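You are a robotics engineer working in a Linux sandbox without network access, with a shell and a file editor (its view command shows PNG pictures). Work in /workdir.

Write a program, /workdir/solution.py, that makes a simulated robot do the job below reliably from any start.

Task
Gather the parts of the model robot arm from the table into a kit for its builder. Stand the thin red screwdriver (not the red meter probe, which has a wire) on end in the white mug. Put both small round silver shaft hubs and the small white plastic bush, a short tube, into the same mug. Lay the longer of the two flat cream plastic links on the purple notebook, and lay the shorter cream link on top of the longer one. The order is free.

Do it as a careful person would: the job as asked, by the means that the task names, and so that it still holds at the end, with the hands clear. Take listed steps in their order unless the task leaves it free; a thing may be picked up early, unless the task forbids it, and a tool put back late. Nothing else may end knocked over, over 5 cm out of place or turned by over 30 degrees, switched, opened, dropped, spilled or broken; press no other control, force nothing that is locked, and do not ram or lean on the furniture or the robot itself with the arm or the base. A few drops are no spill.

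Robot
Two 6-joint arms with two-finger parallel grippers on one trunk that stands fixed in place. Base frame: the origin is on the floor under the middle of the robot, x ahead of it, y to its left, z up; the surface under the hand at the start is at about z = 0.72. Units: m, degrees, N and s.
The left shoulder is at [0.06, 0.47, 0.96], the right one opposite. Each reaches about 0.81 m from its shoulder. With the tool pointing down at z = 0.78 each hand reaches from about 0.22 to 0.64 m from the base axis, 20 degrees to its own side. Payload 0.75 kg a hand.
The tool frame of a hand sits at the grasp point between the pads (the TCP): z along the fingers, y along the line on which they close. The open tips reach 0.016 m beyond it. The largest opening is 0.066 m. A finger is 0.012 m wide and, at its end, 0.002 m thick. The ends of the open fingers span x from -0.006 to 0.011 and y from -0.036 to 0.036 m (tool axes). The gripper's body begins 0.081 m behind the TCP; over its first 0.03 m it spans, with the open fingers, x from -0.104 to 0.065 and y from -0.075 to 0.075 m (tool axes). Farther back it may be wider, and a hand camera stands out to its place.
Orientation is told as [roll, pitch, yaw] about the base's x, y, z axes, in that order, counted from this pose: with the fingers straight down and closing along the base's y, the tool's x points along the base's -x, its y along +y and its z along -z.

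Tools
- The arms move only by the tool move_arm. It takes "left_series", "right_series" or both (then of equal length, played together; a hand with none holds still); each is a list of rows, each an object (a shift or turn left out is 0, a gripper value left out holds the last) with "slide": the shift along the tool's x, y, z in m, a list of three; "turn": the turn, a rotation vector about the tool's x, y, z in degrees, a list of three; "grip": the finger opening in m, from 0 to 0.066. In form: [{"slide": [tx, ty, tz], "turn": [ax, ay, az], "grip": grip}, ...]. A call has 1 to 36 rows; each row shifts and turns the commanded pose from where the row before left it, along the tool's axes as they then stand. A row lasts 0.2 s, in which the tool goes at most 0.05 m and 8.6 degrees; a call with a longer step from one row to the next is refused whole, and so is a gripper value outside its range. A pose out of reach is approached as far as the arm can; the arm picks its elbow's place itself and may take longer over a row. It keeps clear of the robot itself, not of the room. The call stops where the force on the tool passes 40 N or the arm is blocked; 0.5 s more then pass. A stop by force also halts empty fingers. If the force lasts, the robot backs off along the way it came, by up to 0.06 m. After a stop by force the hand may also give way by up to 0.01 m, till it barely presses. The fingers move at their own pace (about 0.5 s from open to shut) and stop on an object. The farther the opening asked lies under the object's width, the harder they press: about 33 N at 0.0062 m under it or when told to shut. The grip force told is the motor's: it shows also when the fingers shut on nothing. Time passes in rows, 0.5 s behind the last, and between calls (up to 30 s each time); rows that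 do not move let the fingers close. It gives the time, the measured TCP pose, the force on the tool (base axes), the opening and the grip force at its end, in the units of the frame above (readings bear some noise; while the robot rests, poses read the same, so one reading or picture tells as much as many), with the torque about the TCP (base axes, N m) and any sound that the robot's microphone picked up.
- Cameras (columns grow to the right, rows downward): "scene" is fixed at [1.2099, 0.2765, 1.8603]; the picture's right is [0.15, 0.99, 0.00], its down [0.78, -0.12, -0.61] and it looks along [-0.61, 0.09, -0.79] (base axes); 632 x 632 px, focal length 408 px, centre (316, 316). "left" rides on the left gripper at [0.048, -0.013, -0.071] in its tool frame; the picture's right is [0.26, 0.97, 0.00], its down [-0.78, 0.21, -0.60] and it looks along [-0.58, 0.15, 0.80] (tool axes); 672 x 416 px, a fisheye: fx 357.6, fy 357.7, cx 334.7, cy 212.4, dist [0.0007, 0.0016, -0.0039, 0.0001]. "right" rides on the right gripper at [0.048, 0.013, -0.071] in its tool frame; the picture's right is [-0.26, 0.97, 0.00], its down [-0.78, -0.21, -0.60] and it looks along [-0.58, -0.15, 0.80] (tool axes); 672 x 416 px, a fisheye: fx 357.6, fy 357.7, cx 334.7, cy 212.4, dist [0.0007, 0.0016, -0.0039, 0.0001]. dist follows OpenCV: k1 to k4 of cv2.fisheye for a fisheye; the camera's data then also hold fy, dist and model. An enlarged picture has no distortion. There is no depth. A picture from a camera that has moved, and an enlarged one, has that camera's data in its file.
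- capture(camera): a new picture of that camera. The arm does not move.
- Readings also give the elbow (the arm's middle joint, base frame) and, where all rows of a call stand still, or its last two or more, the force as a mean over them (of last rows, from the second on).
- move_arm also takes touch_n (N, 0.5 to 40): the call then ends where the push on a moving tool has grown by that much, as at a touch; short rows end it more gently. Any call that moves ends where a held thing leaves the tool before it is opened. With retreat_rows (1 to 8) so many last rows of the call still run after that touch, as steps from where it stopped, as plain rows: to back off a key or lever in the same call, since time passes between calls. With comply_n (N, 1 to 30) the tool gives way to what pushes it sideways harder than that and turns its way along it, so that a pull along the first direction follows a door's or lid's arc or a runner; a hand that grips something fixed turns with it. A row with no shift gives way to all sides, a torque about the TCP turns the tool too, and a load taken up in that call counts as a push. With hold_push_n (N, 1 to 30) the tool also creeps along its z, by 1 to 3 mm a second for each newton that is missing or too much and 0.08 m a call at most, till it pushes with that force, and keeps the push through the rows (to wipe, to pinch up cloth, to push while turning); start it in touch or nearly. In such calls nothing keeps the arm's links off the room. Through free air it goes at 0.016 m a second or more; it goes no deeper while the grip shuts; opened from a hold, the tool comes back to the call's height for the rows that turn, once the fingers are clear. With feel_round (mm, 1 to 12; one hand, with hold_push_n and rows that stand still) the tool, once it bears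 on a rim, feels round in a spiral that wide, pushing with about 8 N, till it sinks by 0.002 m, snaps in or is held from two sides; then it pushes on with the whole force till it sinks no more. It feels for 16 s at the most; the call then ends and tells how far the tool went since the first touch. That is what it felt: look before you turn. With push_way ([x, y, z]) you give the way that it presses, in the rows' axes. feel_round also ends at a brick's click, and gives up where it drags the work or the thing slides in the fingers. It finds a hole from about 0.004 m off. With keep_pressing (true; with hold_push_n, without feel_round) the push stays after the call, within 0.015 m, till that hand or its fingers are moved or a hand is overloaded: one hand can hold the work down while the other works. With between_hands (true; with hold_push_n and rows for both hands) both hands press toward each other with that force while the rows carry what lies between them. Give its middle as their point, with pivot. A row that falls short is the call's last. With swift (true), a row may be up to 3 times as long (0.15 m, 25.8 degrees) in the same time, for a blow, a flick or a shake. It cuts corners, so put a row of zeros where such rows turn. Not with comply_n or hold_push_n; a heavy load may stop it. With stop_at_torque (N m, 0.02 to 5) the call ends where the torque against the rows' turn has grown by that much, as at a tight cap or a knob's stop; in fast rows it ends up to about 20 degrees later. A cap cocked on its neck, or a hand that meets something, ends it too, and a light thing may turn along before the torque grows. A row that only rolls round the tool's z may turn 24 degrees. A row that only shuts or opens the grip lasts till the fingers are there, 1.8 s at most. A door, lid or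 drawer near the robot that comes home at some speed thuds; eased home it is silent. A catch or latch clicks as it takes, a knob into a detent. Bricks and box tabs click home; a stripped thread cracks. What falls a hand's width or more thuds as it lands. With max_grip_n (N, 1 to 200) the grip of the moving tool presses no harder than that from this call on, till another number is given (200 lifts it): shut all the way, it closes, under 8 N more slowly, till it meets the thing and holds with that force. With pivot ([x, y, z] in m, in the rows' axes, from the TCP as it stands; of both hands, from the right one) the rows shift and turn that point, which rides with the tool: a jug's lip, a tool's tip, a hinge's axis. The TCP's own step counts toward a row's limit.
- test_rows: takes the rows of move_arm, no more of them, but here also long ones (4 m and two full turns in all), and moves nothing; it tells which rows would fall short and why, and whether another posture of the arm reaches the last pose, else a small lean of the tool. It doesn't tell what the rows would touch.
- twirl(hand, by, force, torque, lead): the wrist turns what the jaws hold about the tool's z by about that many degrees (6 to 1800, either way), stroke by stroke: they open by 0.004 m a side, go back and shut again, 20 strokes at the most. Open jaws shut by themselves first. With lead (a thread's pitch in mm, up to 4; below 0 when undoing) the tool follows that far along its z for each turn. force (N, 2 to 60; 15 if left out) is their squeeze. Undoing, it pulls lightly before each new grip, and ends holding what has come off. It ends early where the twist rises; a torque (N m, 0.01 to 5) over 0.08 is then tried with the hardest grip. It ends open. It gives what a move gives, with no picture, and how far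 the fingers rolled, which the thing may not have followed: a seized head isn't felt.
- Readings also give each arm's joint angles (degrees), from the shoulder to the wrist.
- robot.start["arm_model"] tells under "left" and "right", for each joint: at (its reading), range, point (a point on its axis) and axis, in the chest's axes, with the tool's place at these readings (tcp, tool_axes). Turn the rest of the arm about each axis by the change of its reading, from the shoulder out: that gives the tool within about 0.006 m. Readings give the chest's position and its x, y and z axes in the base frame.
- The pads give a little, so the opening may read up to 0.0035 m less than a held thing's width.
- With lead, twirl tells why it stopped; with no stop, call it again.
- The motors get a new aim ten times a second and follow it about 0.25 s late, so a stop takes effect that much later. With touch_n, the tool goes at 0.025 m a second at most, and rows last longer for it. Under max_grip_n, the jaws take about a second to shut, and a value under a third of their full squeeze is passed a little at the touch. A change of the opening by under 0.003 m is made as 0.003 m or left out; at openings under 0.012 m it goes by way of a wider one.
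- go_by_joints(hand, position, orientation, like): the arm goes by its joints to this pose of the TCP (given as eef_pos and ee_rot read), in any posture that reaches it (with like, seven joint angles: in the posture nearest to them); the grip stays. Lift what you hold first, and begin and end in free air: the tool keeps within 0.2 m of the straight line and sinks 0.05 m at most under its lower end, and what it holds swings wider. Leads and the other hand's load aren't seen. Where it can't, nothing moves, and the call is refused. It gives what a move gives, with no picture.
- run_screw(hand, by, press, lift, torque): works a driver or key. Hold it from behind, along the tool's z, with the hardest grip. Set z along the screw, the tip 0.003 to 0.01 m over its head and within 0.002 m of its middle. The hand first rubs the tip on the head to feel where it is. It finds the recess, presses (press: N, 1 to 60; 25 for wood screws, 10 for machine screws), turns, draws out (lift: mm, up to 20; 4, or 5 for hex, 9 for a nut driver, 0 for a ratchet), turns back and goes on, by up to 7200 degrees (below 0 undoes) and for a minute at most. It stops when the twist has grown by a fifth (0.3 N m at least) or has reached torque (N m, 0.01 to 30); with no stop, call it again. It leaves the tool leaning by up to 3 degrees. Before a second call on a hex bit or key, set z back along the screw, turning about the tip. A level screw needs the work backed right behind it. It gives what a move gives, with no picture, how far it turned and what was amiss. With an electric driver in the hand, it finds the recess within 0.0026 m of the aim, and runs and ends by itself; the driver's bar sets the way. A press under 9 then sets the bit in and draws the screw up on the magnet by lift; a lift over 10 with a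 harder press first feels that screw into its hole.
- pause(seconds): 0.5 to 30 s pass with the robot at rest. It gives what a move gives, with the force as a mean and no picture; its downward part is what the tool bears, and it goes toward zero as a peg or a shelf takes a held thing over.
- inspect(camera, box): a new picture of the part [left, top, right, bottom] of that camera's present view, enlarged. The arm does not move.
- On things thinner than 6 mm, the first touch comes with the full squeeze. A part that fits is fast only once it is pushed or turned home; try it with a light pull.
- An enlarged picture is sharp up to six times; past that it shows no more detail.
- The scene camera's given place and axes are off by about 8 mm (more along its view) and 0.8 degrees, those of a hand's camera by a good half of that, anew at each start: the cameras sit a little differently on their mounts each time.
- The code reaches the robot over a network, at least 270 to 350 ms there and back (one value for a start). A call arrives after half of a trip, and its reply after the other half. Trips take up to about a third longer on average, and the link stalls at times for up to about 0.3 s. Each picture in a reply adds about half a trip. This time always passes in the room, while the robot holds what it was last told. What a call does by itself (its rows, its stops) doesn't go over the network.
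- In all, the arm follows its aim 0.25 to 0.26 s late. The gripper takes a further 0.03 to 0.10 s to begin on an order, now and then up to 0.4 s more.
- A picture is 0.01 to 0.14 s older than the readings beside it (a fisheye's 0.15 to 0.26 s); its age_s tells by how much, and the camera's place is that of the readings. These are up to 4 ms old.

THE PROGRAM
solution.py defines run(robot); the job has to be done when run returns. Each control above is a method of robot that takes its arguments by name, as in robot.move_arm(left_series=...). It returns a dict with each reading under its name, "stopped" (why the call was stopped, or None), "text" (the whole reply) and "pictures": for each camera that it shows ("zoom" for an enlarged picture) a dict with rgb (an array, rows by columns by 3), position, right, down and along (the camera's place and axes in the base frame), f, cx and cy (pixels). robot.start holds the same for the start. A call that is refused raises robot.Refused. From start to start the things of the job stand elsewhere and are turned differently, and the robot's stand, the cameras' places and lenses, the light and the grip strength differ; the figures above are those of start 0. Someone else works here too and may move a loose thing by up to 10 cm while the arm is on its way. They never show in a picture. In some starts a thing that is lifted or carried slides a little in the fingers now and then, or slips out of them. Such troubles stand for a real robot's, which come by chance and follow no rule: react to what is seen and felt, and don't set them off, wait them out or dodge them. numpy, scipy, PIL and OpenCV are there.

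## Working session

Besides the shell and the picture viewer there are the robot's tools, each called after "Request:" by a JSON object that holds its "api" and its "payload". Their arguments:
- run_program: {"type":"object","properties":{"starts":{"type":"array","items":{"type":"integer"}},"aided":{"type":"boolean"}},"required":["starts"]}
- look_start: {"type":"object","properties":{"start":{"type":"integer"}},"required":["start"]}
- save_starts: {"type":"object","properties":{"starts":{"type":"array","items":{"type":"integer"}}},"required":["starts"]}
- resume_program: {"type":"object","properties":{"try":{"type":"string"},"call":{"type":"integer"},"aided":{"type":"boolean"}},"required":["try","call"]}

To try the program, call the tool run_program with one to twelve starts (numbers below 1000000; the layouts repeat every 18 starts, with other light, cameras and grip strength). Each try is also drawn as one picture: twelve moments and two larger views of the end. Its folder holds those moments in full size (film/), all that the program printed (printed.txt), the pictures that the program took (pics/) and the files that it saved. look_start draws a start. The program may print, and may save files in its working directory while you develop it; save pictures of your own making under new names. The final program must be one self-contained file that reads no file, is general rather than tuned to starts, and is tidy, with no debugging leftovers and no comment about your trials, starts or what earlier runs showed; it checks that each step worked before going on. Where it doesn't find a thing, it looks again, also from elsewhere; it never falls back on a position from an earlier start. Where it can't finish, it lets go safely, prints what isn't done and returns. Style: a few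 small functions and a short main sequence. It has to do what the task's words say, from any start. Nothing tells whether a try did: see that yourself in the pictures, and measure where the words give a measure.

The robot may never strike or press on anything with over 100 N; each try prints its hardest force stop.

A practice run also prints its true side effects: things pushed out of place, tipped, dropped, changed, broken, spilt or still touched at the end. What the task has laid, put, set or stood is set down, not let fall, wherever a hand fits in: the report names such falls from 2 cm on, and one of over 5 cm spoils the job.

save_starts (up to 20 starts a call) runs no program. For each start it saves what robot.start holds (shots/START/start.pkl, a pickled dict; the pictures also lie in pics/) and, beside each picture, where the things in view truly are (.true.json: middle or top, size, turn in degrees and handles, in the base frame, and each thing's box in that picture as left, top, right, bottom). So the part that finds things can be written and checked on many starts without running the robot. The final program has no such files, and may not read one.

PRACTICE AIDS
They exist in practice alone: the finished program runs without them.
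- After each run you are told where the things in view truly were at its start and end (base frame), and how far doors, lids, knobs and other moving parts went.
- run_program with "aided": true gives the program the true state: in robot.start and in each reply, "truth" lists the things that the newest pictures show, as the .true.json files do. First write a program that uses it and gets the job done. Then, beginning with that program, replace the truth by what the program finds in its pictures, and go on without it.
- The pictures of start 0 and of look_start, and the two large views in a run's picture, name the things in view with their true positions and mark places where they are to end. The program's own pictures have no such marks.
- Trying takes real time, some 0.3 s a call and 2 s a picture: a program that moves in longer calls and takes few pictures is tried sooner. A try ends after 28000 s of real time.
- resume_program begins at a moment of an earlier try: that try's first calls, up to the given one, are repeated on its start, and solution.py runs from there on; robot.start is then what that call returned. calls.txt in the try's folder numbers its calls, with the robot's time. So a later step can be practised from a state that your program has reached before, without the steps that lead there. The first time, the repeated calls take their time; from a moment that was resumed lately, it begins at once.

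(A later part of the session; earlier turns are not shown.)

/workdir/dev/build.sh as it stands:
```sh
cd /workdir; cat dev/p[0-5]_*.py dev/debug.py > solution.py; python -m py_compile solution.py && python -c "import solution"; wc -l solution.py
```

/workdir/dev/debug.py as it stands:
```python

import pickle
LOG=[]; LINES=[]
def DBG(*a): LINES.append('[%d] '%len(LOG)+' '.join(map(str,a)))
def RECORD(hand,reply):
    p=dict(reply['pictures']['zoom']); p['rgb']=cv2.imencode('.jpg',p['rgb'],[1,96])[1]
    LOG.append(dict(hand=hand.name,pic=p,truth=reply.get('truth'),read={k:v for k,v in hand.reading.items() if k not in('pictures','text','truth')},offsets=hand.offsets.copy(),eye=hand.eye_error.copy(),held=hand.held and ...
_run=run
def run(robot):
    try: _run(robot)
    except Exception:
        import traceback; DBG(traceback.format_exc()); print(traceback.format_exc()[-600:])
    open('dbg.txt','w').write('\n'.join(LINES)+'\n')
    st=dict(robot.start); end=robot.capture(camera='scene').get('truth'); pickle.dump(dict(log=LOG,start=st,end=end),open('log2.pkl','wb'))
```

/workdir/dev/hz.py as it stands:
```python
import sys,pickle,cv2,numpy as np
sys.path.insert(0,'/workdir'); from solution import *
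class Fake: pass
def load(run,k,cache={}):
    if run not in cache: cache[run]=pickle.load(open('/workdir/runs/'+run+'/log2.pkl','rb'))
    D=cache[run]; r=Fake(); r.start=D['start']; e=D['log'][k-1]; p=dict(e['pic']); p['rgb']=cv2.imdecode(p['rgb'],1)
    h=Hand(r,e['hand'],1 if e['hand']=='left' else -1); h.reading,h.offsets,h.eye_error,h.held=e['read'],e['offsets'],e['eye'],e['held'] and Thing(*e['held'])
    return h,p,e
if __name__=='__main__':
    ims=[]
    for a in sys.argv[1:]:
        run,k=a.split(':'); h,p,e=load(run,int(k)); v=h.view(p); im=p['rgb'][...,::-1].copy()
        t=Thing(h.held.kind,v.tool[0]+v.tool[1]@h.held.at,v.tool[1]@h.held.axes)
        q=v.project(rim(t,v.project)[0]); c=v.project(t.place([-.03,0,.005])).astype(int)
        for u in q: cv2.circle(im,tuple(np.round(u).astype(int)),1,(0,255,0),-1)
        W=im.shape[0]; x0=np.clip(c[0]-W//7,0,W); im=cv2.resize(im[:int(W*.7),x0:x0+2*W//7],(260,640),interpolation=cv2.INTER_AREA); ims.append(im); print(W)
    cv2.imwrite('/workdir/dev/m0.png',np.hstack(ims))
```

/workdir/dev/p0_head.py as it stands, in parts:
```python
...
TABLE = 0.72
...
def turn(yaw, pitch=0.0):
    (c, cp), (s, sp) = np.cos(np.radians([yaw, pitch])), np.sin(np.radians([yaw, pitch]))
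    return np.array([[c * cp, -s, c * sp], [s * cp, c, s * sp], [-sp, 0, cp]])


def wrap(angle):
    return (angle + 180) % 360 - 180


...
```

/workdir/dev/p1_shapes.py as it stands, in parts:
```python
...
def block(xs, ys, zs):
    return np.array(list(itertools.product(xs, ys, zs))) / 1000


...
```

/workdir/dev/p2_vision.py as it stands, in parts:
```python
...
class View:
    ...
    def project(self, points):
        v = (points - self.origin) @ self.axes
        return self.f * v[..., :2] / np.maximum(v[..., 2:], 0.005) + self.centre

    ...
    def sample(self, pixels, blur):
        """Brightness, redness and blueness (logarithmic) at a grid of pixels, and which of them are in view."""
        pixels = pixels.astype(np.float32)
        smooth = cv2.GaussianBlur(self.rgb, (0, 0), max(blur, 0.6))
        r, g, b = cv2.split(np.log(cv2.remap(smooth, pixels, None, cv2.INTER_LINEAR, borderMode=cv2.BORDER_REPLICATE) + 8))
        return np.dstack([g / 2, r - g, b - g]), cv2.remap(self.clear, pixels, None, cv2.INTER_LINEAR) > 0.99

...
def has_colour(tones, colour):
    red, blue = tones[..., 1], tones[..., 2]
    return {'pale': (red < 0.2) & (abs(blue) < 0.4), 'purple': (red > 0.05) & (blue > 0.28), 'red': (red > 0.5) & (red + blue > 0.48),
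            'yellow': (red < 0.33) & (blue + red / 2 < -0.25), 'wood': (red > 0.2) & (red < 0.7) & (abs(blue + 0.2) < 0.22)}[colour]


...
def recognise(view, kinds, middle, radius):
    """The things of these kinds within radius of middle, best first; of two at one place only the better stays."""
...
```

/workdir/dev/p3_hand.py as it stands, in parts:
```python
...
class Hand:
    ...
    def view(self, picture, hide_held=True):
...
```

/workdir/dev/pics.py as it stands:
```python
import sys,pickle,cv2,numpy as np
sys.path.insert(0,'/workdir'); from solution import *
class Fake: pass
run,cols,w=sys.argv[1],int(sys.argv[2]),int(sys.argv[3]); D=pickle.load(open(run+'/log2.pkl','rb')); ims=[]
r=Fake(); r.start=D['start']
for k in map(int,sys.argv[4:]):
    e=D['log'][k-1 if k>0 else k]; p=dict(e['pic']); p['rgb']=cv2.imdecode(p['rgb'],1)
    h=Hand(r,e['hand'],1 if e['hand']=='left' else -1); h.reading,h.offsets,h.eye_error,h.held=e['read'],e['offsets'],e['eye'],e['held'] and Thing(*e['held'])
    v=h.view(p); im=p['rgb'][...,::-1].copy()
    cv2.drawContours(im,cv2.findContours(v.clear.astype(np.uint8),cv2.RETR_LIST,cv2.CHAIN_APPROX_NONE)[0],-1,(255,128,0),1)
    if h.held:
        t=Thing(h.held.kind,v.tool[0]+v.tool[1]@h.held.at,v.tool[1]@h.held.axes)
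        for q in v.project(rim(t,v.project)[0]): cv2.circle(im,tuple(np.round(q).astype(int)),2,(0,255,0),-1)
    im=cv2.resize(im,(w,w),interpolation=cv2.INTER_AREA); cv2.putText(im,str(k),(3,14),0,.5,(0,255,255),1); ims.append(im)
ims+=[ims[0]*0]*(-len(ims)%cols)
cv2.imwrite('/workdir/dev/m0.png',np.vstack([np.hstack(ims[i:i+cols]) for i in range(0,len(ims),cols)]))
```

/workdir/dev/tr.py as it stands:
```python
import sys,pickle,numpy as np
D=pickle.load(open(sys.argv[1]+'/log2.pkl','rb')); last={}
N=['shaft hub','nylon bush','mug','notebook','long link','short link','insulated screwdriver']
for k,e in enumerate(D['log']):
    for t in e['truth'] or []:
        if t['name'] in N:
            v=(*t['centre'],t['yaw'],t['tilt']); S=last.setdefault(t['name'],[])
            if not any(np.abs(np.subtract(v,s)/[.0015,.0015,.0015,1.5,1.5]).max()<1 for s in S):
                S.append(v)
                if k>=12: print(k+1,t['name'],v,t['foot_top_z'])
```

```bash
cd /workdir; for s in 61 81 83; do echo == $s; grep -E "FORCED|SLIPPED|plan|MISSED|STOP|place|DOUBT" runs/016_start$s/dbg.txt | cut -c1-150 | head -60; done
```

```text
== 61
[12] plan hub [0.397 0.042 0.72 ] 1 [0.2, inf] right None
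[14] plan hub [0.409 0.037 0.72 ] 1 [0.3] right None
[16] FORCED hub
[16] STOP right None [ 0.7  0.5  5.2  2.  -0.5  1.1] [36.7, 31.5, 0.0, 95.2, -2.5, 55.4, -140.9]
[16] SLIPPED hub [ 0.423 -0.208  0.803]
[16] plan hub [ 0.423 -0.208  0.72 ] 0 [39.3, inf, inf, inf] right None
[20] plan hub [ 0.421 -0.051  0.72 ] 0 [0.4, inf] right None
[22] plan hub [ 0.424 -0.054  0.72 ] 0 [1.0] right None
[24] place hub yaw 60 pitch 0 miss [ 0.9 -1.9 -0.7] 0.0183
[41] plan hub, on edge [ 0.545 -0.466  0.72 ] 90 [0.0, inf] right None
[44] plan hub, on edge [ 0.619 -0.418  0.72 ] 90 [0.2, inf] right None
[52] plan hub, on edge [ 0.676 -0.456  0.72 ] 90 [1.3, inf] right None
[54] plan hub, on edge [ 0.705 -0.418  0.72 ] 90 [2.6, inf] right None
[58] plan hub, on edge [ 0.687 -0.413  0.72 ] 91 [1.6] right None
[59] MISSED 0.002817424431490023 0.0
[59] plan hub, on edge [ 0.67  -0.413  0.72 ] 90 [2.3, inf] right None
[67] plan hub, on edge [ 0.49  -0.457  0.72 ] 90 [0.1, inf] right None
[69] plan hub, on edge [ 0.632 -0.466  0.72 ] 90 [0.5, inf] right None
[73] plan hub, on edge [ 0.564 -0.43   0.72 ] -88 [0.1, inf] right None
[77] plan hub, on edge [ 0.502 -0.419  0.72 ] 90 [0.1, inf] right None
[81] plan hub, on edge [ 0.504 -0.45   0.72 ] 90 [0.1, inf] right None
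[85] plan hub, on edge [ 0.516 -0.469  0.72 ] 90 [0.1] right None
[86] DOUBT hub, on edge
[86] plan hub, on edge [ 0.516 -0.469  0.72 ] 90 [0.0, inf] right None
[88] plan hub, on edge [ 0.605 -0.418  0.72 ] 89 [0.0, inf] right None
[98] plan bush [ 0.414 -0.103  0.72 ] 81 [0.2, inf] right None
[100] plan bush [ 0.417 -0.102  0.72 ] 81 [0.7] right None
[102] place bush yaw 90 pitch 0 miss [-0.2  0.1  0.2] 0.0198
[103] plan long link [0.396 0.258 0.72 ] 124 [inf, 3.8] left None
[105] plan long link [0.397 0.256 0.72 ] 124 [4.0] left None
[106] FORCED long link
[106] STOP left None [  -63.2   120.5    12.3   748.4   -99.7 -1454.9] [39.1, 47.5, 0.0, 59.8, 3.9, 74.6, 75.2]
[106] SLIPPED long link [0.472 0.118 0.829]
[106] plan long link [0.472 0.118 0.72 ] 0 [inf, 2.9] left None
[108] plan long link [0.483 0.155 0.72 ] -177 [inf, 28.5, inf, 27.6] left (array([0.36, 0.09]), 90)
[109] plan long link [0.483 0.156 0.72 ] -177 [28.4, 27.4] left (array([0.36, 0.09]), 90)
[110] MISSED 0.008748427617705223 0.0598
[110] plan long link [0.483 0.155 0.719] -177 [inf, 28.6, inf, 27.9] left (array([0.36, 0.09]), 90)
[111] plan long link [0.483 0.156 0.72 ] -177 [28.2, 27.4] left (array([0.36, 0.09]), 90)
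[112] MISSED 0.014761293587052027 0.0594
[112] plan long link [0.483 0.156 0.72 ] -177 [inf, 28.1, inf, 27.4] left (array([0.36, 0.09]), 90)
[113] plan long link [0.483 0.157 0.72 ] -178 [26.0, 25.5] left (array([0.36, 0.09]), 90)
[114] MISSED 0.01469257618890718 0.0594
[114] plan long link [0.484 0.157 0.72 ] -179 [inf, 26.3, inf, 25.9] left (array([0.36, 0.09]), 90)
[115] plan long link [0.483 0.158 0.72 ] -178 [23.7, 23.2] left (array([0.36, 0.09]), 90)
[116] MISSED 0.015369967803770201 0.0594
[116] plan long link [0.484 0.158 0.72 ] -179 [inf, 23.9, inf, 23.5] left (array([0.36, 0.09]), 90)
[117] plan long link [0.482 0.161 0.72 ] -179 [19.3, 18.3] left (array([0.36, 0.09]), 90)
[118] MISSED 0.015227021678539843 0.0594
[118] plan long link [0.482 0.16  0.72 ] -179 [inf, 20.3, inf, 19.4] left (array([0.36, 0.09]), 90)
[119] plan long link [0.482 0.161 0.72 ] -179 [19.5, 18.5] left (array([0.36, 0.09]), 90)
[120] MISSED 0.01478042947335556 0.0596
[120] plan long link [0.482 0.161 0.72 ] -179 [inf, 19.8, inf, 19.0] left (array([0.36, 0.09]), 90)
[121] plan long link [0.482 0.165 0.72 ] 180 [14.1, 13.3] left (array([0.36, 0.09]), 90)
[122] MISSED 0.007994938339063062 0.0596
[122] plan long link [0.483 0.165 0.721] -180 [inf, 14.6, inf, 13.8] left (array([0.36, 0.09]), 90)
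[123] plan long link [0.481 0.167 0.72 ] -180 [14.0, 11.7] left (array([0.36, 0.09]), 90)
[124] MISSED 0.008981986342849746 0.0596
[124] plan long link [0.48  0.166 0.72 ] -180 [inf, 13.9, inf, 12.6] left (array([0.36, 0.09]), 90)
[125] plan long link [0.481 0.167 0.72 ] -180 [14.0, 11.1] left (array([0.36, 0.09]), 90)
== 81
[12] plan hub [ 0.302 -0.029  0.72 ] 1 [0.0, inf] right None
[14] plan hub [ 0.306 -0.027  0.72 ] -1 [0.1] right None
[16] place hub yaw 0 pitch 0 miss [-0.8  1.2 -1.3] 0.0182
[17] plan hub [ 0.356 -0.015  0.72 ] 0 [0.0, inf] right None
[19] plan hub [ 0.36  -0.015  0.72 ] 1 [0.0] right None
[20] FORCED hub
[20] STOP right None [  2.1  59.5 -24.8 -18.6  -7.2   9.1] [28.2, 4.9, 0.0, 125.6, -5.2, 49.7, -122.0]
[20] SLIPPED hub [ 0.339 -0.335  0.861]
[20] plan hub [ 0.339 -0.335  0.72 ] 0 [2.8, inf] right None
[22] plan hub [ 0.369 -0.285  0.72 ] 3 [0.1, inf] right None
[24] plan hub [ 0.368 -0.286  0.72 ] 4 [0.1] right None
[25] FORCED hub
[25] STOP right None [  18.6   64.3  -25.  -103.7   70.8   -1.2] [29.0, 11.3, 0.0, 117.0, -7.6, 58.3, -29.4]
[25] SLIPPED hub [ 0.356 -0.329  0.86 ]
[25] plan hub [ 0.356 -0.329  0.72 ] 0 [2.8, inf] right None
[27] plan hub [ 0.392 -0.283  0.72 ] 0 [0.1, inf] right None
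[29] plan hub [ 0.391 -0.284  0.72 ] 0 [0.1] right None
[31] FORCED hub
[31] STOP right None [ 0.6  1.8 -0.6 -1.7  4.5 -3.4] [16.7, 5.3, 0.0, 132.0, -3.6, 43.1, 136.1]
[31] SLIPPED hub [ 0.337 -0.394  0.833]
[31] plan hub [ 0.337 -0.394  0.72 ] 0 [38.9, inf, inf, inf] right None
[40] plan hub, on edge [ 0.358 -0.471  0.72 ] 90 [2.6, inf] right None
[46] plan hub, on edge [ 0.357 -0.471  0.72 ] 90 [2.6] right None
[47] DOUBT hub, on edge
[47] plan hub, on edge [ 0.357 -0.471  0.72 ] 90 [2.6, inf] right None
[53] plan hub, on edge [ 0.358 -0.471  0.72 ] 89 [2.6] right None
[54] MISSED -0.001330139635046912 0.0
[54] plan hub, on edge [ 0.358 -0.471  0.72 ] 89 [2.8, inf] right None
[58] plan hub, on edge [ 0.381 -0.472  0.72 ] 89 [2.8] right None
[59] DOUBT hub, on edge
[59] plan hub, on edge [ 0.381 -0.472  0.72 ] 89 [2.8, inf] right None
[63] plan hub, on edge [ 0.395 -0.473  0.72 ] -91 [2.6] right None
[64] DOUBT hub, on edge
[64] plan hub, on edge [ 0.395 -0.473  0.72 ] -91 [2.6, inf] right None
[68] plan hub, on edge [ 0.403 -0.474  0.72 ] -92 [2.3] right None
[69] MISSED -6.747680517615873e-05 0.0
[69] plan hub, on edge [ 0.403 -0.474  0.72 ] -92 [2.6, inf] right None
[85] plan bush [ 0.477 -0.173  0.72 ] 26 [0.1, inf] right None
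[87] plan bush [ 0.476 -0.174  0.72 ] 26 [0.1] right None
[88] FORCED bush
[88] STOP right None [ 9.7 16.3 -9.8 -6.3 37.  -4.9] [19.0, 3.1, 0.0, 124.4, -3.2, 54.8, -11.8]
[88] SLIPPED bush [ 0.349 -0.377  0.875]
[88] plan bush [ 0.349 -0.377  0.72 ] 0 [87.9, inf, inf, inf] right None
[93] plan bush [ 0.302 -0.239  0.72 ] 103 [0.1, inf] right None
[95] plan bush [ 0.303 -0.239  0.72 ] 103 [0.0] right None
[97] place bush yaw 90 pitch 0 miss [-0.4 -0.2 -0.1] 0.0202
[98] plan long link [0.342 0.206 0.72 ] -167 [inf, 1.7] left None
[100] plan long link [0.343 0.206 0.72 ] -166 [1.7] left None
[101] FORCED long link
[101] STOP left None [ -49.3  111.9   41.1 -435.8  962.7 1540.9] [44.3, 35.4, 0.0, 78.6, 11.8, 55.4, -75.6]
[101] SLIPPED long link [0.422 0.071 0.858]
[101] plan long link [0.422 0.071 0.72 ] 0 [inf, 4.1] left None
[103] plan long link [0.417 0.054 0.735] 86 [3.6] left None
[105] place long link yaw 118 pitch 41 miss [ 0.4 -0.8  1.1] 0.0374
[107] plan short link [0.36  0.091 0.72 ] 153 [inf, 14.0, inf, 3.7] left (array([0.34, 0.  ]), -90)
[108] plan short link [0.357 0.095 0.72 ] 154 [13.5, 3.7] left (array([0.34, 0.  ]), -90)
[110] place short link yaw 90 pitch 10 miss [-0.6 -0.7  0.3] 0.0384
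[110] plan short link [ 0.339 -0.001  0.72 ] -90 [1.7, 17.3] right None
[112] plan short link [ 0.343 -0.002  0.72 ] -90 [1.6] right None
[114] place short link yaw 161 pitch 21 miss [ 0.6 -0.3  2.7] 0.039
== 83
[12] plan hub [ 0.327 -0.209  0.72 ] 3 [0.0, inf] right None
[14] plan hub [ 0.328 -0.21   0.72 ] 3 [0.0] right None
[16] place hub yaw 0 pitch 0 miss [-0.   0.5 -0.4] 0.0183
[17] plan hub [ 0.324 -0.106  0.72 ] -1 [0.0, inf] right None
[19] plan hub [ 0.322 -0.103  0.72 ] -1 [0.0] right None
[20] FORCED hub
[20] STOP right None [-13.4  93.  -39.4 -10.2  81.5   0.9] [26.9, 10.2, 0.0, 121.6, 2.6, 51.5, 27.6]
[20] SLIPPED hub [ 0.34  -0.322  0.845]
[20] plan hub [ 0.34  -0.322  0.72 ] 0 [1.2, inf] right None
[22] plan hub [ 0.332 -0.258  0.72 ] -1 [0.0, inf] right None
[24] plan hub [ 0.332 -0.259  0.72 ] -1 [0.0] right None
[25] FORCED hub
[25] STOP right None [ -5.9   0.8 -10.2  -5.9  29.8  -3.5] [10.9, 0.6, 0.0, 127.3, 0.5, 52.7, -16.8]
[25] SLIPPED hub [ 0.346 -0.415  0.876]
[25] plan hub [ 0.346 -0.415  0.72 ] 0 [41.5, inf, inf, inf] right None
[30] plan hub [ 0.318 -0.374  0.72 ] 0 [3.9, inf] right None
[32] plan hub [ 0.318 -0.373  0.72 ] 0 [3.9] right None
[32] STOP right stopped in row 2 (right hand): the force on the tool passed its limit  [  4.6   3.1  40.5  15.6 -47.5   1.6] [36.5, 7.1, 0.0, 136.8, -
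[32] plan hub [ 0.318 -0.373  0.72 ] 0 [3.9, inf] right None
[34] plan hub [ 0.317 -0.373  0.72 ] 0 [3.9] right None
[34] STOP right stopped in row 21 (right hand): the force on the tool passed its limit [  2.3   2.8  13.    5.4 -19.2  -3.7] [37.0, 8.0, 0.0, 136.0, -
[34] STOP right stopped in row 9 (right hand): the force on the tool passed its limit  [  2.9   4.   12.3  14.  -24.    4.4] [37.0, 7.9, 0.0, 136.2, -
[34] STOP right stopped in row 2 (right hand): the force on the tool passed its limit  [  2.7   9.5  36.5  26.4 -21.3   1.8] [36.9, 8.2, 0.0, 135.8, -
[34] plan hub [ 0.317 -0.373  0.72 ] 0 [3.9, inf] right None
[36] plan hub [ 0.317 -0.373  0.72 ] 1 [3.9] right None
[37] DOUBT hub
[37] plan hub [ 0.317 -0.373  0.72 ] 1 [3.9, inf] right None
[38] plan hub [ 0.317 -0.373  0.72 ] 1 [1.4, inf] right None
[40] plan hub [ 0.317 -0.373  0.72 ] -1 [1.4] right None
[41] FORCED hub
[41] STOP right None [ -0.5  -0.5   2.8  10.4 -11.1  -4. ] [3.4, 5.5, 0.0, 123.8, 1.3, 48.8, 65.1]
[41] SLIPPED hub [ 0.378 -0.448  0.862]
[41] plan hub [ 0.378 -0.448  0.72 ] 0 [38.9, inf, inf, inf] right None
[44] plan hub, on edge [ 0.246 -0.601  0.72 ] -86 [0.4, inf] right None
[95] plan hub, on edge [0.424 0.157 0.72 ] -2 [inf, inf, inf, 6.5] left (array([0.34, 0.  ]), -150)
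[127] plan hub, on edge [0.423 0.157 0.72 ] 0 [inf, 6.8] left (array([0.34, 0.  ]), -150)
[128] DOUBT hub, on edge
[128] plan bush [ 0.43  -0.233  0.72 ] 24 [0.0, inf] right None
[130] plan bush [ 0.431 -0.231  0.72 ] 24 [0.0] right None
[131] FORCED bush
[131] STOP right None [  51.6  209.9  -68.2 -108.3  195.6  -95.2] [31.7, 36.8, 0.0, 83.9, 1.6, 70.7, 8.6]
[131] SLIPPED bush [ 0.431 -0.235  0.818]
[131] plan bush [ 0.431 -0.235  0.72 ] 0 [0.0, inf] right None
[133] plan bush [ 0.406 -0.243  0.72 ] 23 [0.0, inf] right None
[135] plan bush [ 0.405 -0.243  0.72 ] 23 [0.0] right None
[137] place bush yaw 30 pitch 0 miss [ 1.4 -0.  -0. ] 0.0203
[138] plan long link [0.333 0.08  0.72 ] 9 [4.4, 70.0] right None
[140] plan long link [0.326 0.08  0.72 ] 9 [5.5] right None
[142] FORCED long link
[142] STOP right None [0.5 0.5 7.2 1.4 1.3 7. ] [47.4, 44.0, 0.0, 83.9, -37.8, 35.6, 77.3]
[142] SLIPPED long link [ 0.489 -0.11   0.778]
[142] plan short link [0.374 0.168 0.72 ] 157 [inf, 9.0, inf, 2.4] left (array([0.34, 0.03]), 90)
[143] plan short link [0.374 0.168 0.72 ] 157 [9.0, 2.4] left (array([0.34, 0.03]), 90)
[145] place short link yaw 90 pitch 8 miss [0.  0.7 0.2] 0.0367
[145] plan short link [0.34  0.031 0.72 ] 90 [0.4, 5.0] right None
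[147] plan short link [0.333 0.029 0.72 ] 90 [0.2] right None
[149] place short link yaw -177 pitch 10 miss [1.9 1.9 5.3] 0.0386
[150] plan screwdriver [0.46  0.294 0.72 ] 63 [inf, inf, inf, 5.3] left (array([0.46, 0.03]), 0)
[151] plan screwdriver [0.46  0.294 0.72 ] 61 [inf, 5.3] left (array([0.46, 0.03]), 0)
[153] place screwdriver yaw 179 pitch 2 miss [-0.7 -0.6  3.3] 0.0101
```

```bash
cd /workdir; sh dev/build.sh; python dev/pics.py runs/016_start61 3 400 41 44 58 59 85 86; cp dev/m0.png dev/m1.png; python dev/pics.py runs/016_start81 3 400 40 46 47 54 58 69; cp dev/m0.png dev/m2.png;  python dev/pics.py runs/016_start83 3 400 44 95 127 128 30 32
```

```text
1102 solution.py
```

View /workdir/dev/m1.png

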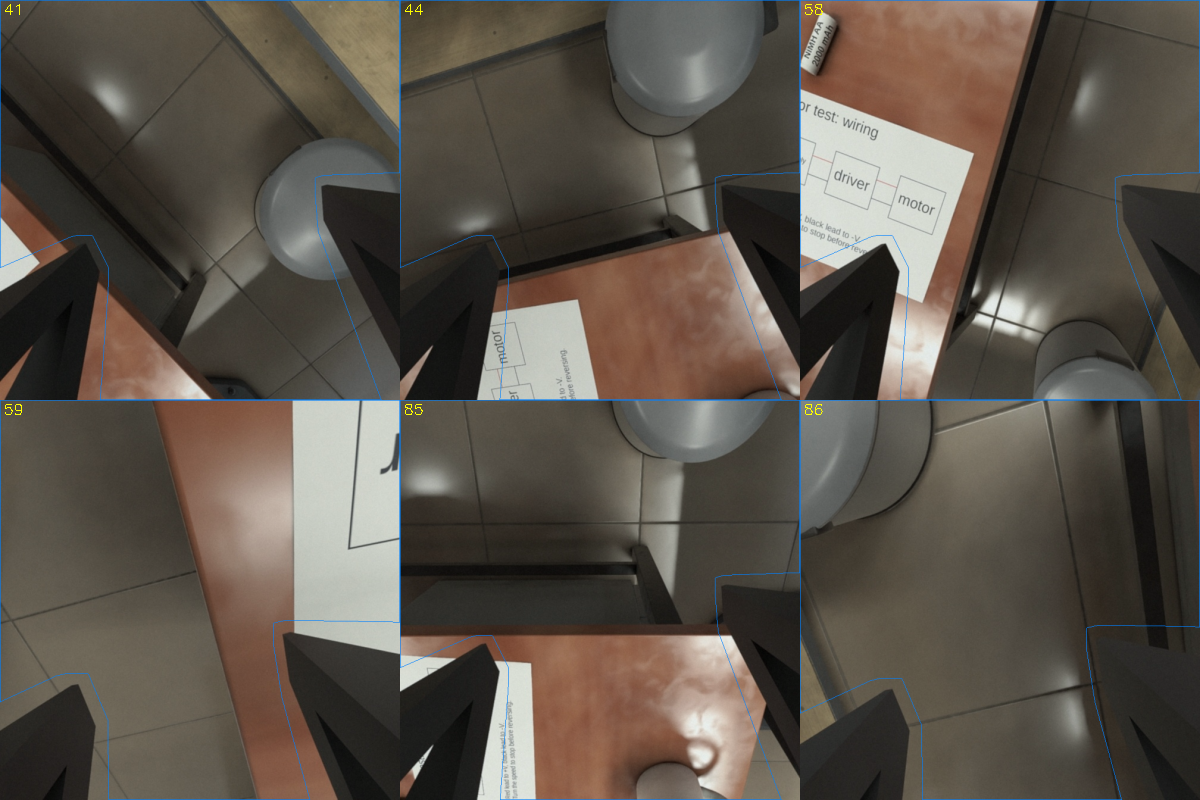

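View /workdir/dev/m2.png

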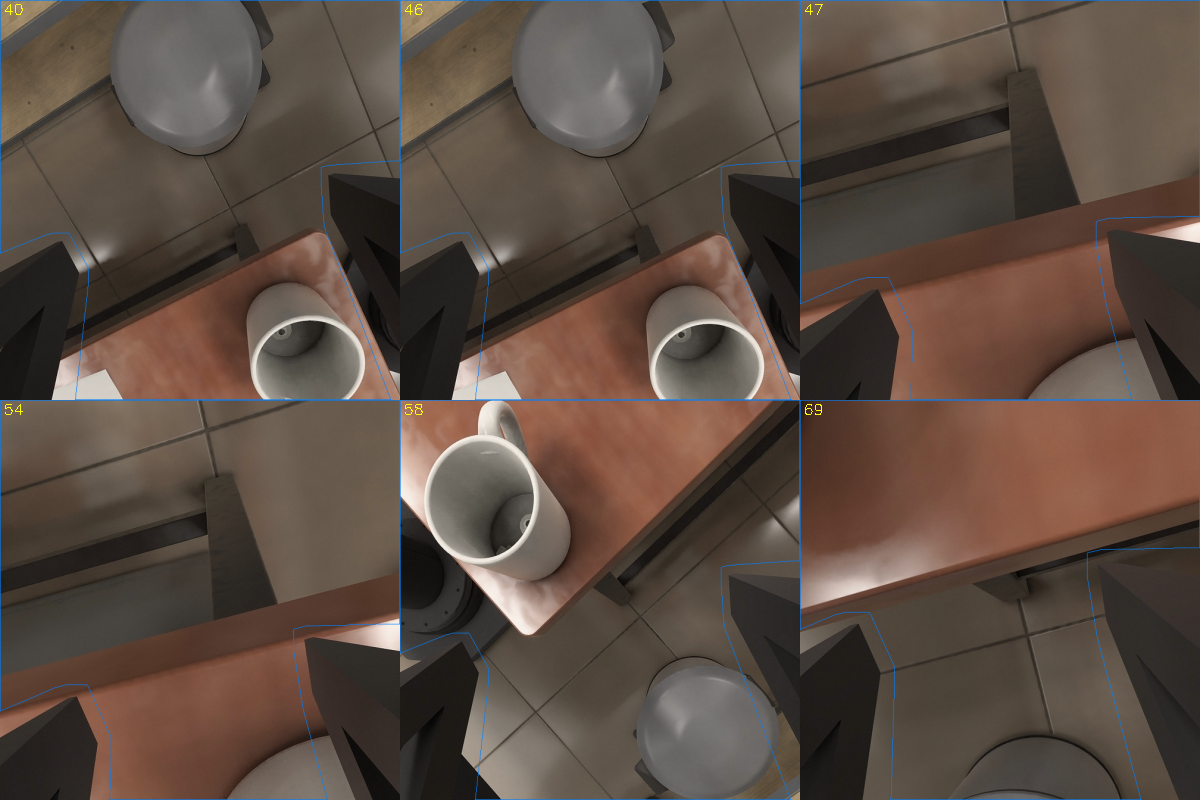

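View /workdir/dev/m0.png

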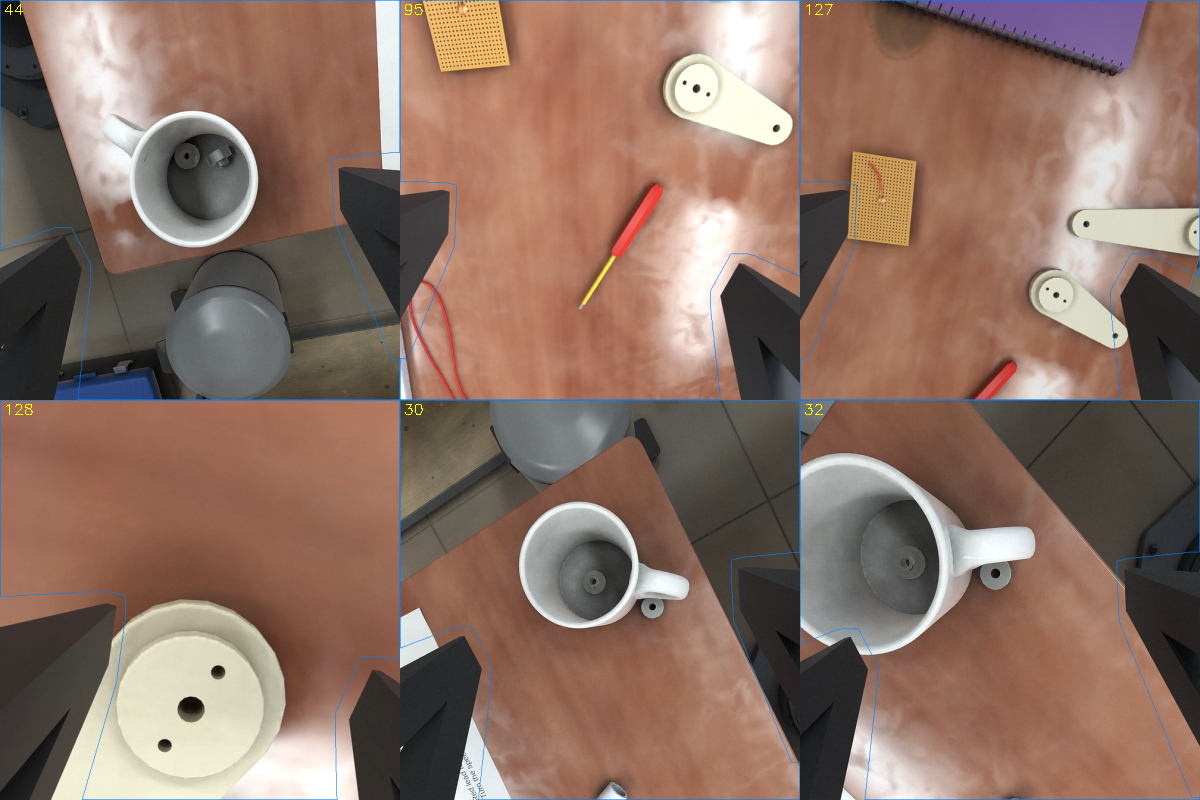

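```bash
cd /workdir; for s in 79 80; do echo == $s; grep -E "FORCED|SLIPPED|plan|MISSED|STOP|place|DOUBT|red|known" runs/016_start$s/dbg.txt | cut -c1-130 | awk '{k=$2 $3 $4; if(k!=p||c<1){print}; c=(k==p)?c+1:0; p=k}' | tail -32; grep -c search runs/016_start$s/dbg.txt; done; python dev/tr.py runs/016_start79 | grep -i screw | tail -8
```

```text
== 79
[44] FORCED screwdriver
[44] STOP left None [ 0.5  4.9 -1.6 13.1 -2.1  7. ] [53.1, 49.5, 0.0, 62.0, -7.4, 68.6, -93.3]
[44] SLIPPED screwdriver [0.408 0.045 0.8  ]
[44] plan screwdriver [0.408 0.045 0.72 ] 0 [5.6, inf] right None
[46] plan screwdriver [0.448 0.069 0.72 ] 30 [3.3, inf] right None
[48] plan screwdriver [0.45  0.067 0.72 ] 30 [3.3] right None
[49] FORCED screwdriver
[49] STOP right None [ -30.9   91.9  -89.7  127.7 -594.2  266.5] [37.2, 27.6, 0.0, 81.5, 21.9, 72.4, -141.8]
[49] SLIPPED screwdriver [ 0.407 -0.12   0.917]
[49] plan screwdriver [ 0.407 -0.12   0.72 ] 0 [5.5, inf] right None
[51] plan screwdriver [ 0.456 -0.063  0.72 ] 22 [6.2, inf, inf, inf] right None
[54] MISSED -0.0012077451386581783 0.0
[54] plan screwdriver [ 0.453 -0.066  0.73 ] 23 [7.6, inf, inf, inf] right None
[56] plan screwdriver [ 0.457 -0.065  0.72 ] 23 [8.1, inf] right None
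[57] MISSED 0.00037401738057618594 0.0
[57] plan screwdriver [ 0.453 -0.067  0.73 ] 24 [9.5, inf, inf, inf] right None
[59] plan screwdriver [ 0.457 -0.065  0.72 ] 23 [9.1, inf] right None
[60] MISSED -0.0010145527176503855 0.0
[60] plan screwdriver [ 0.454 -0.067  0.73 ] 24 [10.4, inf, inf, inf] right None
[62] plan screwdriver [ 0.457 -0.067  0.735] 23 [10.0, inf] right None
[63] MISSED 0.001474036987828442 0.0
[63] plan screwdriver [ 0.458 -0.067  0.73 ] 24 [10.6, inf, inf, inf] right None
[65] plan screwdriver [ 0.459 -0.069  0.735] 25 [13.2, inf] right None
[66] MISSED -0.0006276423156840183 0.0
[66] plan screwdriver [ 0.458 -0.07   0.732] 26 [13.7, inf, inf, inf] right None
[68] plan screwdriver [ 0.459 -0.069  0.735] 26 [13.7, inf] right None
[69] FORCED screwdriver
[69] STOP right None [  -39.6    91.    -66.6    47.2 -1190.7   565. ] [46.6, 12.9, 0.0, 101.4, -4.9, 42.9, 38.2]
[69] SLIPPED screwdriver [ 0.402 -0.125  0.937]
[69] plan screwdriver [ 0.402 -0.125  0.72 ] 0 [5.6, inf] right None
[72] plan screwdriver [ 0.448 -0.042  0.735] -58 [inf, inf, inf, 10.8] left (array([0.44, 0.06]), 30)
[74] MISSED -0.0016221852233861966 0.0
1
== 80
[349] plan bush [ 0.342 -0.234  0.72 ] 135 [0.0, inf] right None
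[351] plan bush [ 0.343 -0.233  0.72 ] 136 [0.0] right None
[353] place bush yaw 330 pitch 0 miss [-0.5 -0.2  0.8] 0.0196
[354] plan long link [0.386 0.109 0.72 ] -12 [inf, 4.6] left None
[356] plan long link [0.39  0.108 0.72 ] -12 [5.3] left None
[358] place long link yaw -70 pitch -39 miss [ 2.4 -1.2  1.2] 0.0392
[360] plan short link [0.416 0.223 0.72 ] 172 [inf, 2.2] left None
[362] plan short link [0.419 0.225 0.72 ] 172 [2.2] left None
[363] FORCED short link
[363] STOP left None [   27.9   222.3   -47.5   212.3    28.5 -1521. ] [34.2, 49.3, 0.0, 67.8, 19.3, 79.4, 53.5]
[363] SLIPPED short link [0.42  0.147 0.787]
[363] plan short link [0.42  0.147 0.72 ] 0 [inf, 1.9] left None
[365] plan short link [0.413 0.182 0.72 ] 178 [inf, 2.2] left None
[368] FORCED short link
[368] STOP left None [   6.8   84.7  -44.4  216.3   12.9 -571.3] [47.1, 48.8, 0.0, 67.3, 22.1, 55.1, 115.3]
[368] SLIPPED short link [0.4   0.008 0.792]
[368] plan short link [0.4   0.008 0.735] 0 [4.2, 4.3] right None
[370] plan short link [0.406 0.038 0.72 ] -127 [1.4, 1.8] right None
[374] place short link yaw 112 pitch -20 miss [-1. -0. -1.] 0.0389
[375] plan screwdriver [0.425 0.338 0.72 ] -139 [inf, inf, inf, 5.3] left (array([0.3, 0. ]), 90)
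[376] plan screwdriver [0.425 0.34  0.72 ] -139 [inf, 5.3] left (array([0.3, 0. ]), 90)
[377] FORCED screwdriver
[377] STOP left None [   50.9   126.8    20.5   119.3  -206.4 -1274.6] [50.0, 29.8, 0.0, 94.1, 4.8, 51.3, 66.0]
[377] SLIPPED screwdriver [0.351 0.102 0.824]
[377] plan screwdriver [0.351 0.102 0.72 ] 0 [inf, inf, inf, 5.3] left (array([0.3, 0. ]), 90)
[378] plan screwdriver [0.412 0.134 0.72 ] -1 [inf, inf, inf, 5.3] left (array([0.3, 0. ]), 90)
[379] plan screwdriver [0.411 0.134 0.72 ] -1 [inf, 5.3] left (array([0.3, 0. ]), 90)
[381] place screwdriver yaw 90 pitch 10 miss [-0.7  1.3  0.6] 0.0115
[381] plan screwdriver [0.299 0.001 0.721] 90 [3.3, inf] right None
[383] plan screwdriver [ 0.303 -0.     0.72 ] 90 [3.2] right None
[385] place screwdriver yaw -90 pitch -43 miss [ 2.9 -2.9  6.2] 0.01
[387] red 242
307
45 insulated screwdriver (0.433, 0.065, 0.726, -61.0, 30) [0.717, 0.734]
50 insulated screwdriver (0.439, -0.066, 0.734, -64.0, 31) [0.717, 0.751]
61 insulated screwdriver (0.442, -0.067, 0.734, -63.0, 31) [0.717, 0.751]
64 insulated screwdriver (0.443, -0.069, 0.734, -61.0, 31) [0.717, 0.751]
70 insulated screwdriver (0.441, -0.041, 0.732, -61.0, 90) [0.719, 0.745]
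```

```bash
cd /workdir; python dev/pics.py runs/016_start79 4 340 53 54 57 63 66 69 73 74; cp dev/m0.png dev/m1.png; python dev/pics.py runs/016_start61 4 340 108 110 112 126;  cp dev/m0.png dev/m2.png; grep -n "MISSED" runs/016_start55/dbg.txt | head -30 | cut -c1-50 | awk 'NR%6==1'; grep -E "FORCED|SLIPPED|plan|MISSED" runs/016_start80/dbg.txt | head -24 | cut -c1-100
```

```text
170:[77] MISSED 0.010772884100589075 0.0593
218:[95] MISSED 0.005805340699108541 0.0593
294:[122] MISSED 0.006261450962127824 0.0589
341:[139] MISSED 0.006653907617913624 0.0593
389:[157] MISSED 0.007724419605893429 0.0593
[12] plan hub [ 0.318 -0.04   0.72 ] 0 [0.0, inf] right None
[14] plan hub [ 0.327 -0.043  0.72 ] 0 [0.1] right None
[17] plan hub [ 0.293 -0.089  0.72 ] -2 [0.0, inf] right None
[19] plan hub [ 0.303 -0.092  0.72 ] 0 [0.0] right None
[20] FORCED hub
[20] SLIPPED hub [ 0.347 -0.342  0.855]
[20] plan hub [ 0.347 -0.342  0.72 ] 0 [2.8, inf] right None
[22] plan hub [ 0.331 -0.273  0.72 ] 0 [0.1, inf] right None
[24] plan hub [ 0.326 -0.273  0.72 ] 0 [0.1] right None
[26] FORCED hub
[26] SLIPPED hub [ 0.364 -0.399  0.82 ]
[26] plan hub [ 0.364 -0.399  0.72 ] 0 [39.3, inf, inf, inf] right None
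[60] plan hub, aslant [ 0.348 -0.243  0.72 ] -45 [0.4, inf] right None
[88] plan hub, on edge [0.465 0.219 0.72 ] 1 [inf, inf, inf, 7.4] left (array([0.28, 0.  ]), -150)
[141] plan hub, aslant [ 0.351 -0.244  0.72 ] -34 [0.8, inf] right None
[182] plan hub, on edge [ 0.694 -0.329  0.72 ] -119 [1.4, inf] right None
[196] plan hub, on edge [ 0.185 -0.315  0.72 ] 91 [60.4, inf, inf, inf] right None
[233] plan hub, on edge [ 0.353 -0.561  0.72 ] 90 [0.1, inf] right None
[265] plan hub, on edge [ 0.353 -0.56   0.72 ] 91 [0.1] right None
[266] plan hub, on edge [ 0.353 -0.56   0.72 ] 91 [0.0, inf] right None
[349] plan bush [ 0.342 -0.234  0.72 ] 135 [0.0, inf] right None
[351] plan bush [ 0.343 -0.233  0.72 ] 136 [0.0] right None
[354] plan long link [0.386 0.109 0.72 ] -12 [inf, 4.6] left None
[356] plan long link [0.39  0.108 0.72 ] -12 [5.3] left None
```

View /workdir/dev/m1.png

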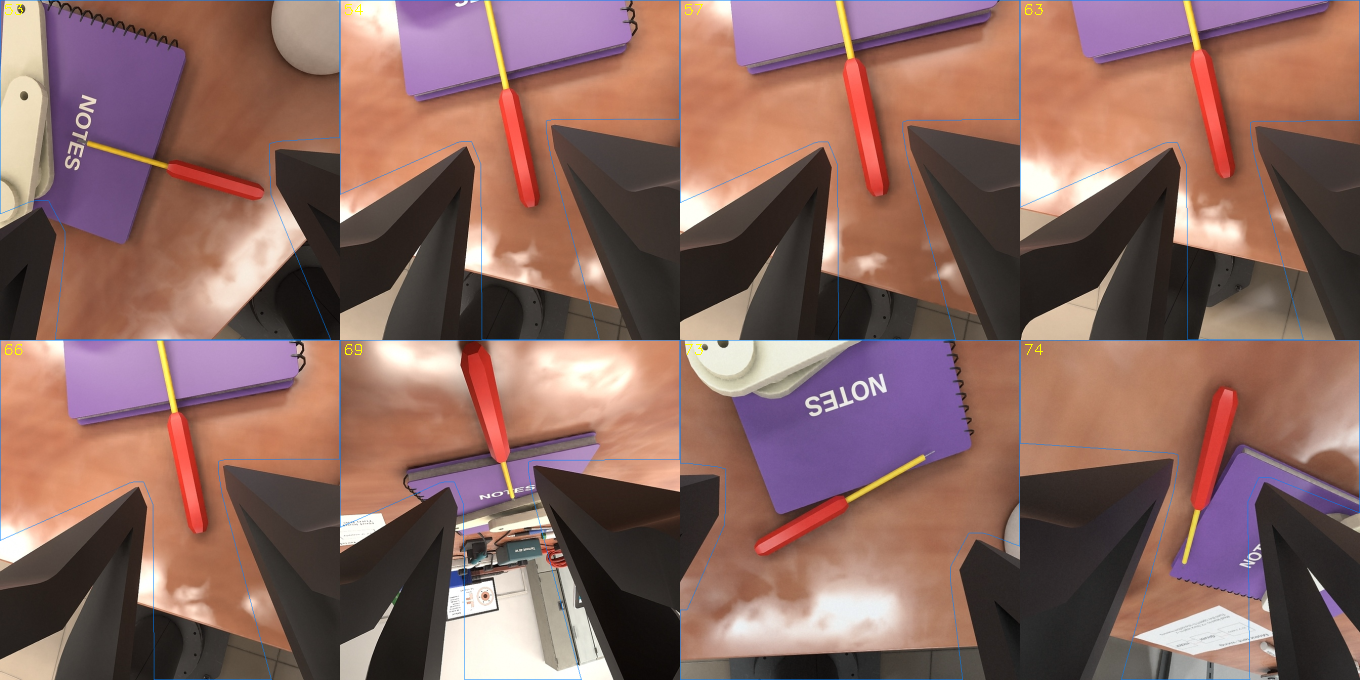

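View /workdir/dev/m2.png

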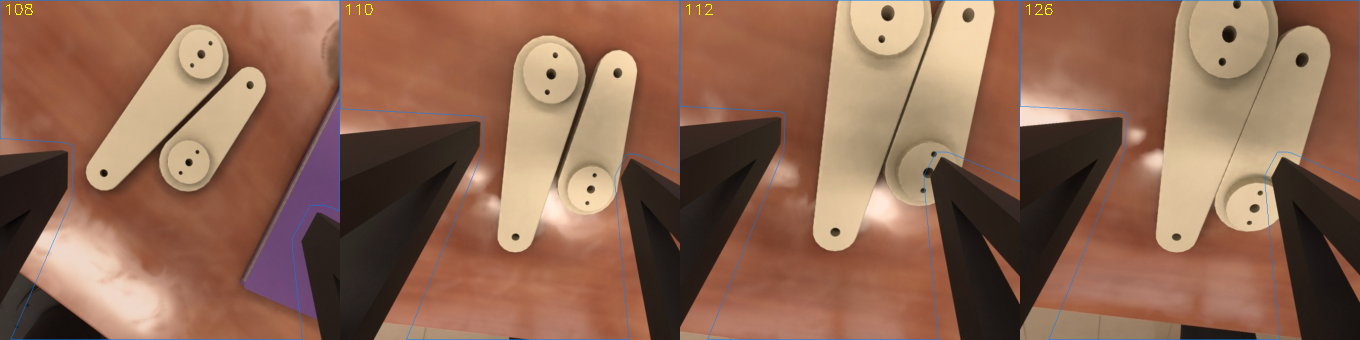

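```bash
cd /workdir; mkdir -p dev/old5; cp dev/p[0-5]_*.py dev/old5/; cat > dev/hd.py <<'E'
import sys,glob,pickle,numpy as np
sys.path.insert(0,'/workdir/dev')
from hz import *
def handle_signs(view, mug):
    yaws = np.arange(0, 360, 5)
    spots = np.array([mug.at + block(range(48, 72, 2), (0, -3, 3, -12, 12), [80]) @ turn(yaw).T for yaw in yaws])
    tones, seen = view.sample(view.project(spots), 1)
    tones, seen = tones.reshape(len(yaws), -1, 5, 3), seen.reshape(len(yaws), -1, 5).all(2)
    spine = tones[:, :, :3].mean(2, keepdims=True)
    stands_out = np.minimum(np.linalg.norm(tones[:, :, 3:] - spine, axis=3).min(2) / 0.15, 1)
    return (seen * has_colour(tones[:, :, :3], 'pale').all(2) * stands_out).mean(1)
def one(d):
    run=d.split('/')[-1]; D=pickle.load(open(d+'/log2.pkl','rb')); out=[]; votes=0
    for k,e in enumerate(D['log'],1):
        T=[t for t in e['truth'] or [] if t['name']=='mug']
        if not T or k>60 or e['held']: continue
        h,p,e=load(run,k)
        if k<=12:
            j=next(x for x in D['log'][12:] if x['hand']==e['hand']); h.offsets,h.eye_error=j['offsets'],j['eye']
        v=h.view(p); t=T[0]; a=np.radians(t['yaw']); c=np.r_[np.array(t['centre'][:2])-.019*np.array([np.cos(a),np.sin(a)]),TABLE]
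        m=recognise(v,['mug'],c,0.03)
        if not m: continue
        s=handle_signs(v,m[0]); votes=votes+s
        err=wrap(s.argmax()*5-t['yaw']); far=abs(wrap(np.arange(0,360,5)-t['yaw']))>25
        out.append('%d:%.0f(%.1f/%.1f)[%.0f]'%(k,err,s[~far].max(),s[far].max(),wrap(votes.argmax()*5-t['yaw'])))
        if len(out)>=5: break
    return run[4:]+' '+' '.join(out)
if __name__=='__main__':
    from multiprocessing import Pool
    for l in Pool(6).map(one,sorted(glob.glob('/workdir/runs/01[56]_*'))): print(l)
E
nproc; timeout 550 python dev/hd.py
```

```text
2
start66 2:51(0.1/0.8)[51] 3:1(0.8/0.1)[1] 4:1(1.0/0.3)[1] 13:-4(0.9/0.2)[1] 18:-4(0.8/0.2)[1]
start67 1:3(0.9/0.0)[3] 4:-2(1.0/0.0)[3] 13:-2(0.9/0.3)[-2] 18:-2(0.8/0.4)[-2] 23:-1(0.9/0.4)[-1]
start68 4:-3(0.9/0.2)[-3] 13:-3(1.0/0.5)[-3] 18:-3(1.0/0.4)[-3] 23:-3(1.0/0.4)[-3] 42:0(1.0/0.3)[0]
start69 3:6(1.0/0.9)[6] 4:-4(0.9/0.3)[1] 13:-4(1.0/0.2)[1] 18:-4(1.0/0.1)[1] 23:-4(1.0/0.2)[1]
start70 2:0(1.0/0.6)[0] 13:5(0.8/0.2)[0] 18:0(0.8/0.1)[0] 23:5(0.8/0.1)[0] 43:5(0.8/0.1)[0]
start71 3:0(1.0/0.1)[0] 4:100(0.1/0.2)[0] 13:5(0.8/0.1)[0] 18:3(1.0/0.1)[3] 23:3(0.9/0.1)[3]
start72 1:2(1.0/0.2)[2] 2:37(0.0/0.2)[2] 3:-3(1.0/0.1)[2] 13:-3(1.0/0.1)[-3] 18:-2(1.0/0.2)[8]
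start73 2:0(1.0/0.1)[0] 13:-5(1.0/0.1)[-5] 18:-3(1.0/0.1)[-3] 23:-4(1.0/0.1)[-4] 45:-5(0.9/0.1)[-5]
start74 1:-5(0.8/0.3)[-5] 3:170(0.0/0.9)[170] 4:0(0.7/0.2)[-5] 13:0(1.0/0.1)[0] 18:-6(1.0/0.2)[-1]
start75 1:1(0.9/0.2)[1] 2:126(0.0/0.9)[126] 13:1(0.8/0.0)[1] 18:1(0.8/0.1)[1] 23:1(0.8/0.0)[1]
start76 1:-5(0.8/0.3)[-5] 3:0(0.8/0.0)[0] 4:-5(0.8/0.0)[0] 13:0(1.0/0.0)[0] 18:0(1.0/0.0)[0]
start77 1:4(0.9/0.5)[4] 2:94(0.0/0.4)[4] 13:-1(0.8/0.1)[4] 18:4(0.8/0.1)[4] 23:0(1.0/0.9)[0]
start55 2:0(1.0/0.1)[0] 13:-5(1.0/0.1)[0] 16:-5(0.9/0.2)[-5] 17:-160(0.1/0.2)[-5] 18:-5(0.8/0.2)[-5]
start56 1:-5(1.0/0.3)[-5] 3:165(0.0/0.9)[-5] 4:-10(0.5/0.3)[0] 13:0(1.0/0.2)[0] 18:-1(1.0/0.2)[-1]
start61 3:47(0.3/0.8)[47] 4:-3(1.0/0.2)[-3] 13:-3(1.0/0.0)[-3] 17:-3(0.9/0.0)[-3] 18:-3(0.9/0.1)[-3]
start65 1:-2(1.0/0.0)[-2] 2:-82(0.7/0.9)[3] 13:-2(1.0/0.1)[-2] 18:3(0.9/0.1)[-2] 22:-2(0.9/0.2)[-2]
start78 2:-2(1.0/0.2)[-2] 13:-2(1.0/0.2)[-2] 18:-2(1.0/0.2)[-2] 23:-2(1.0/0.2)[-2]
start79 3:42(0.3/0.6)[42] 13:-3(1.0/0.0)[-3] 18:-3(0.9/0.0)[-3] 21:-3(0.8/0.0)[-3] 26:2(0.9/0.1)[-3]
start80 1:-2(0.8/0.0)[-2] 2:3(1.0/0.7)[3] 13:3(1.0/0.0)[3] 18:3(1.0/0.0)[3] 21:3(1.0/0.0)[3]
start81 1:4(0.8/0.3)[4] 2:-6(0.9/0.4)[-1] 13:4(0.8/0.4)[4] 18:4(0.8/0.3)[4] 21:4(1.0/0.3)[4]
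start82 3:2(0.9/0.0)[2] 13:2(0.8/0.0)[2] 16:2(0.8/0.0)[2] 18:7(0.9/0.0)[2] 23:2(0.8/0.0)[2]
start83 1:-2(1.0/0.1)[-2] 2:-82(0.4/0.9)[-2] 13:-2(0.9/0.1)[-2] 18:3(0.9/0.2)[-2] 21:-2(1.0/0.1)[-2]
```

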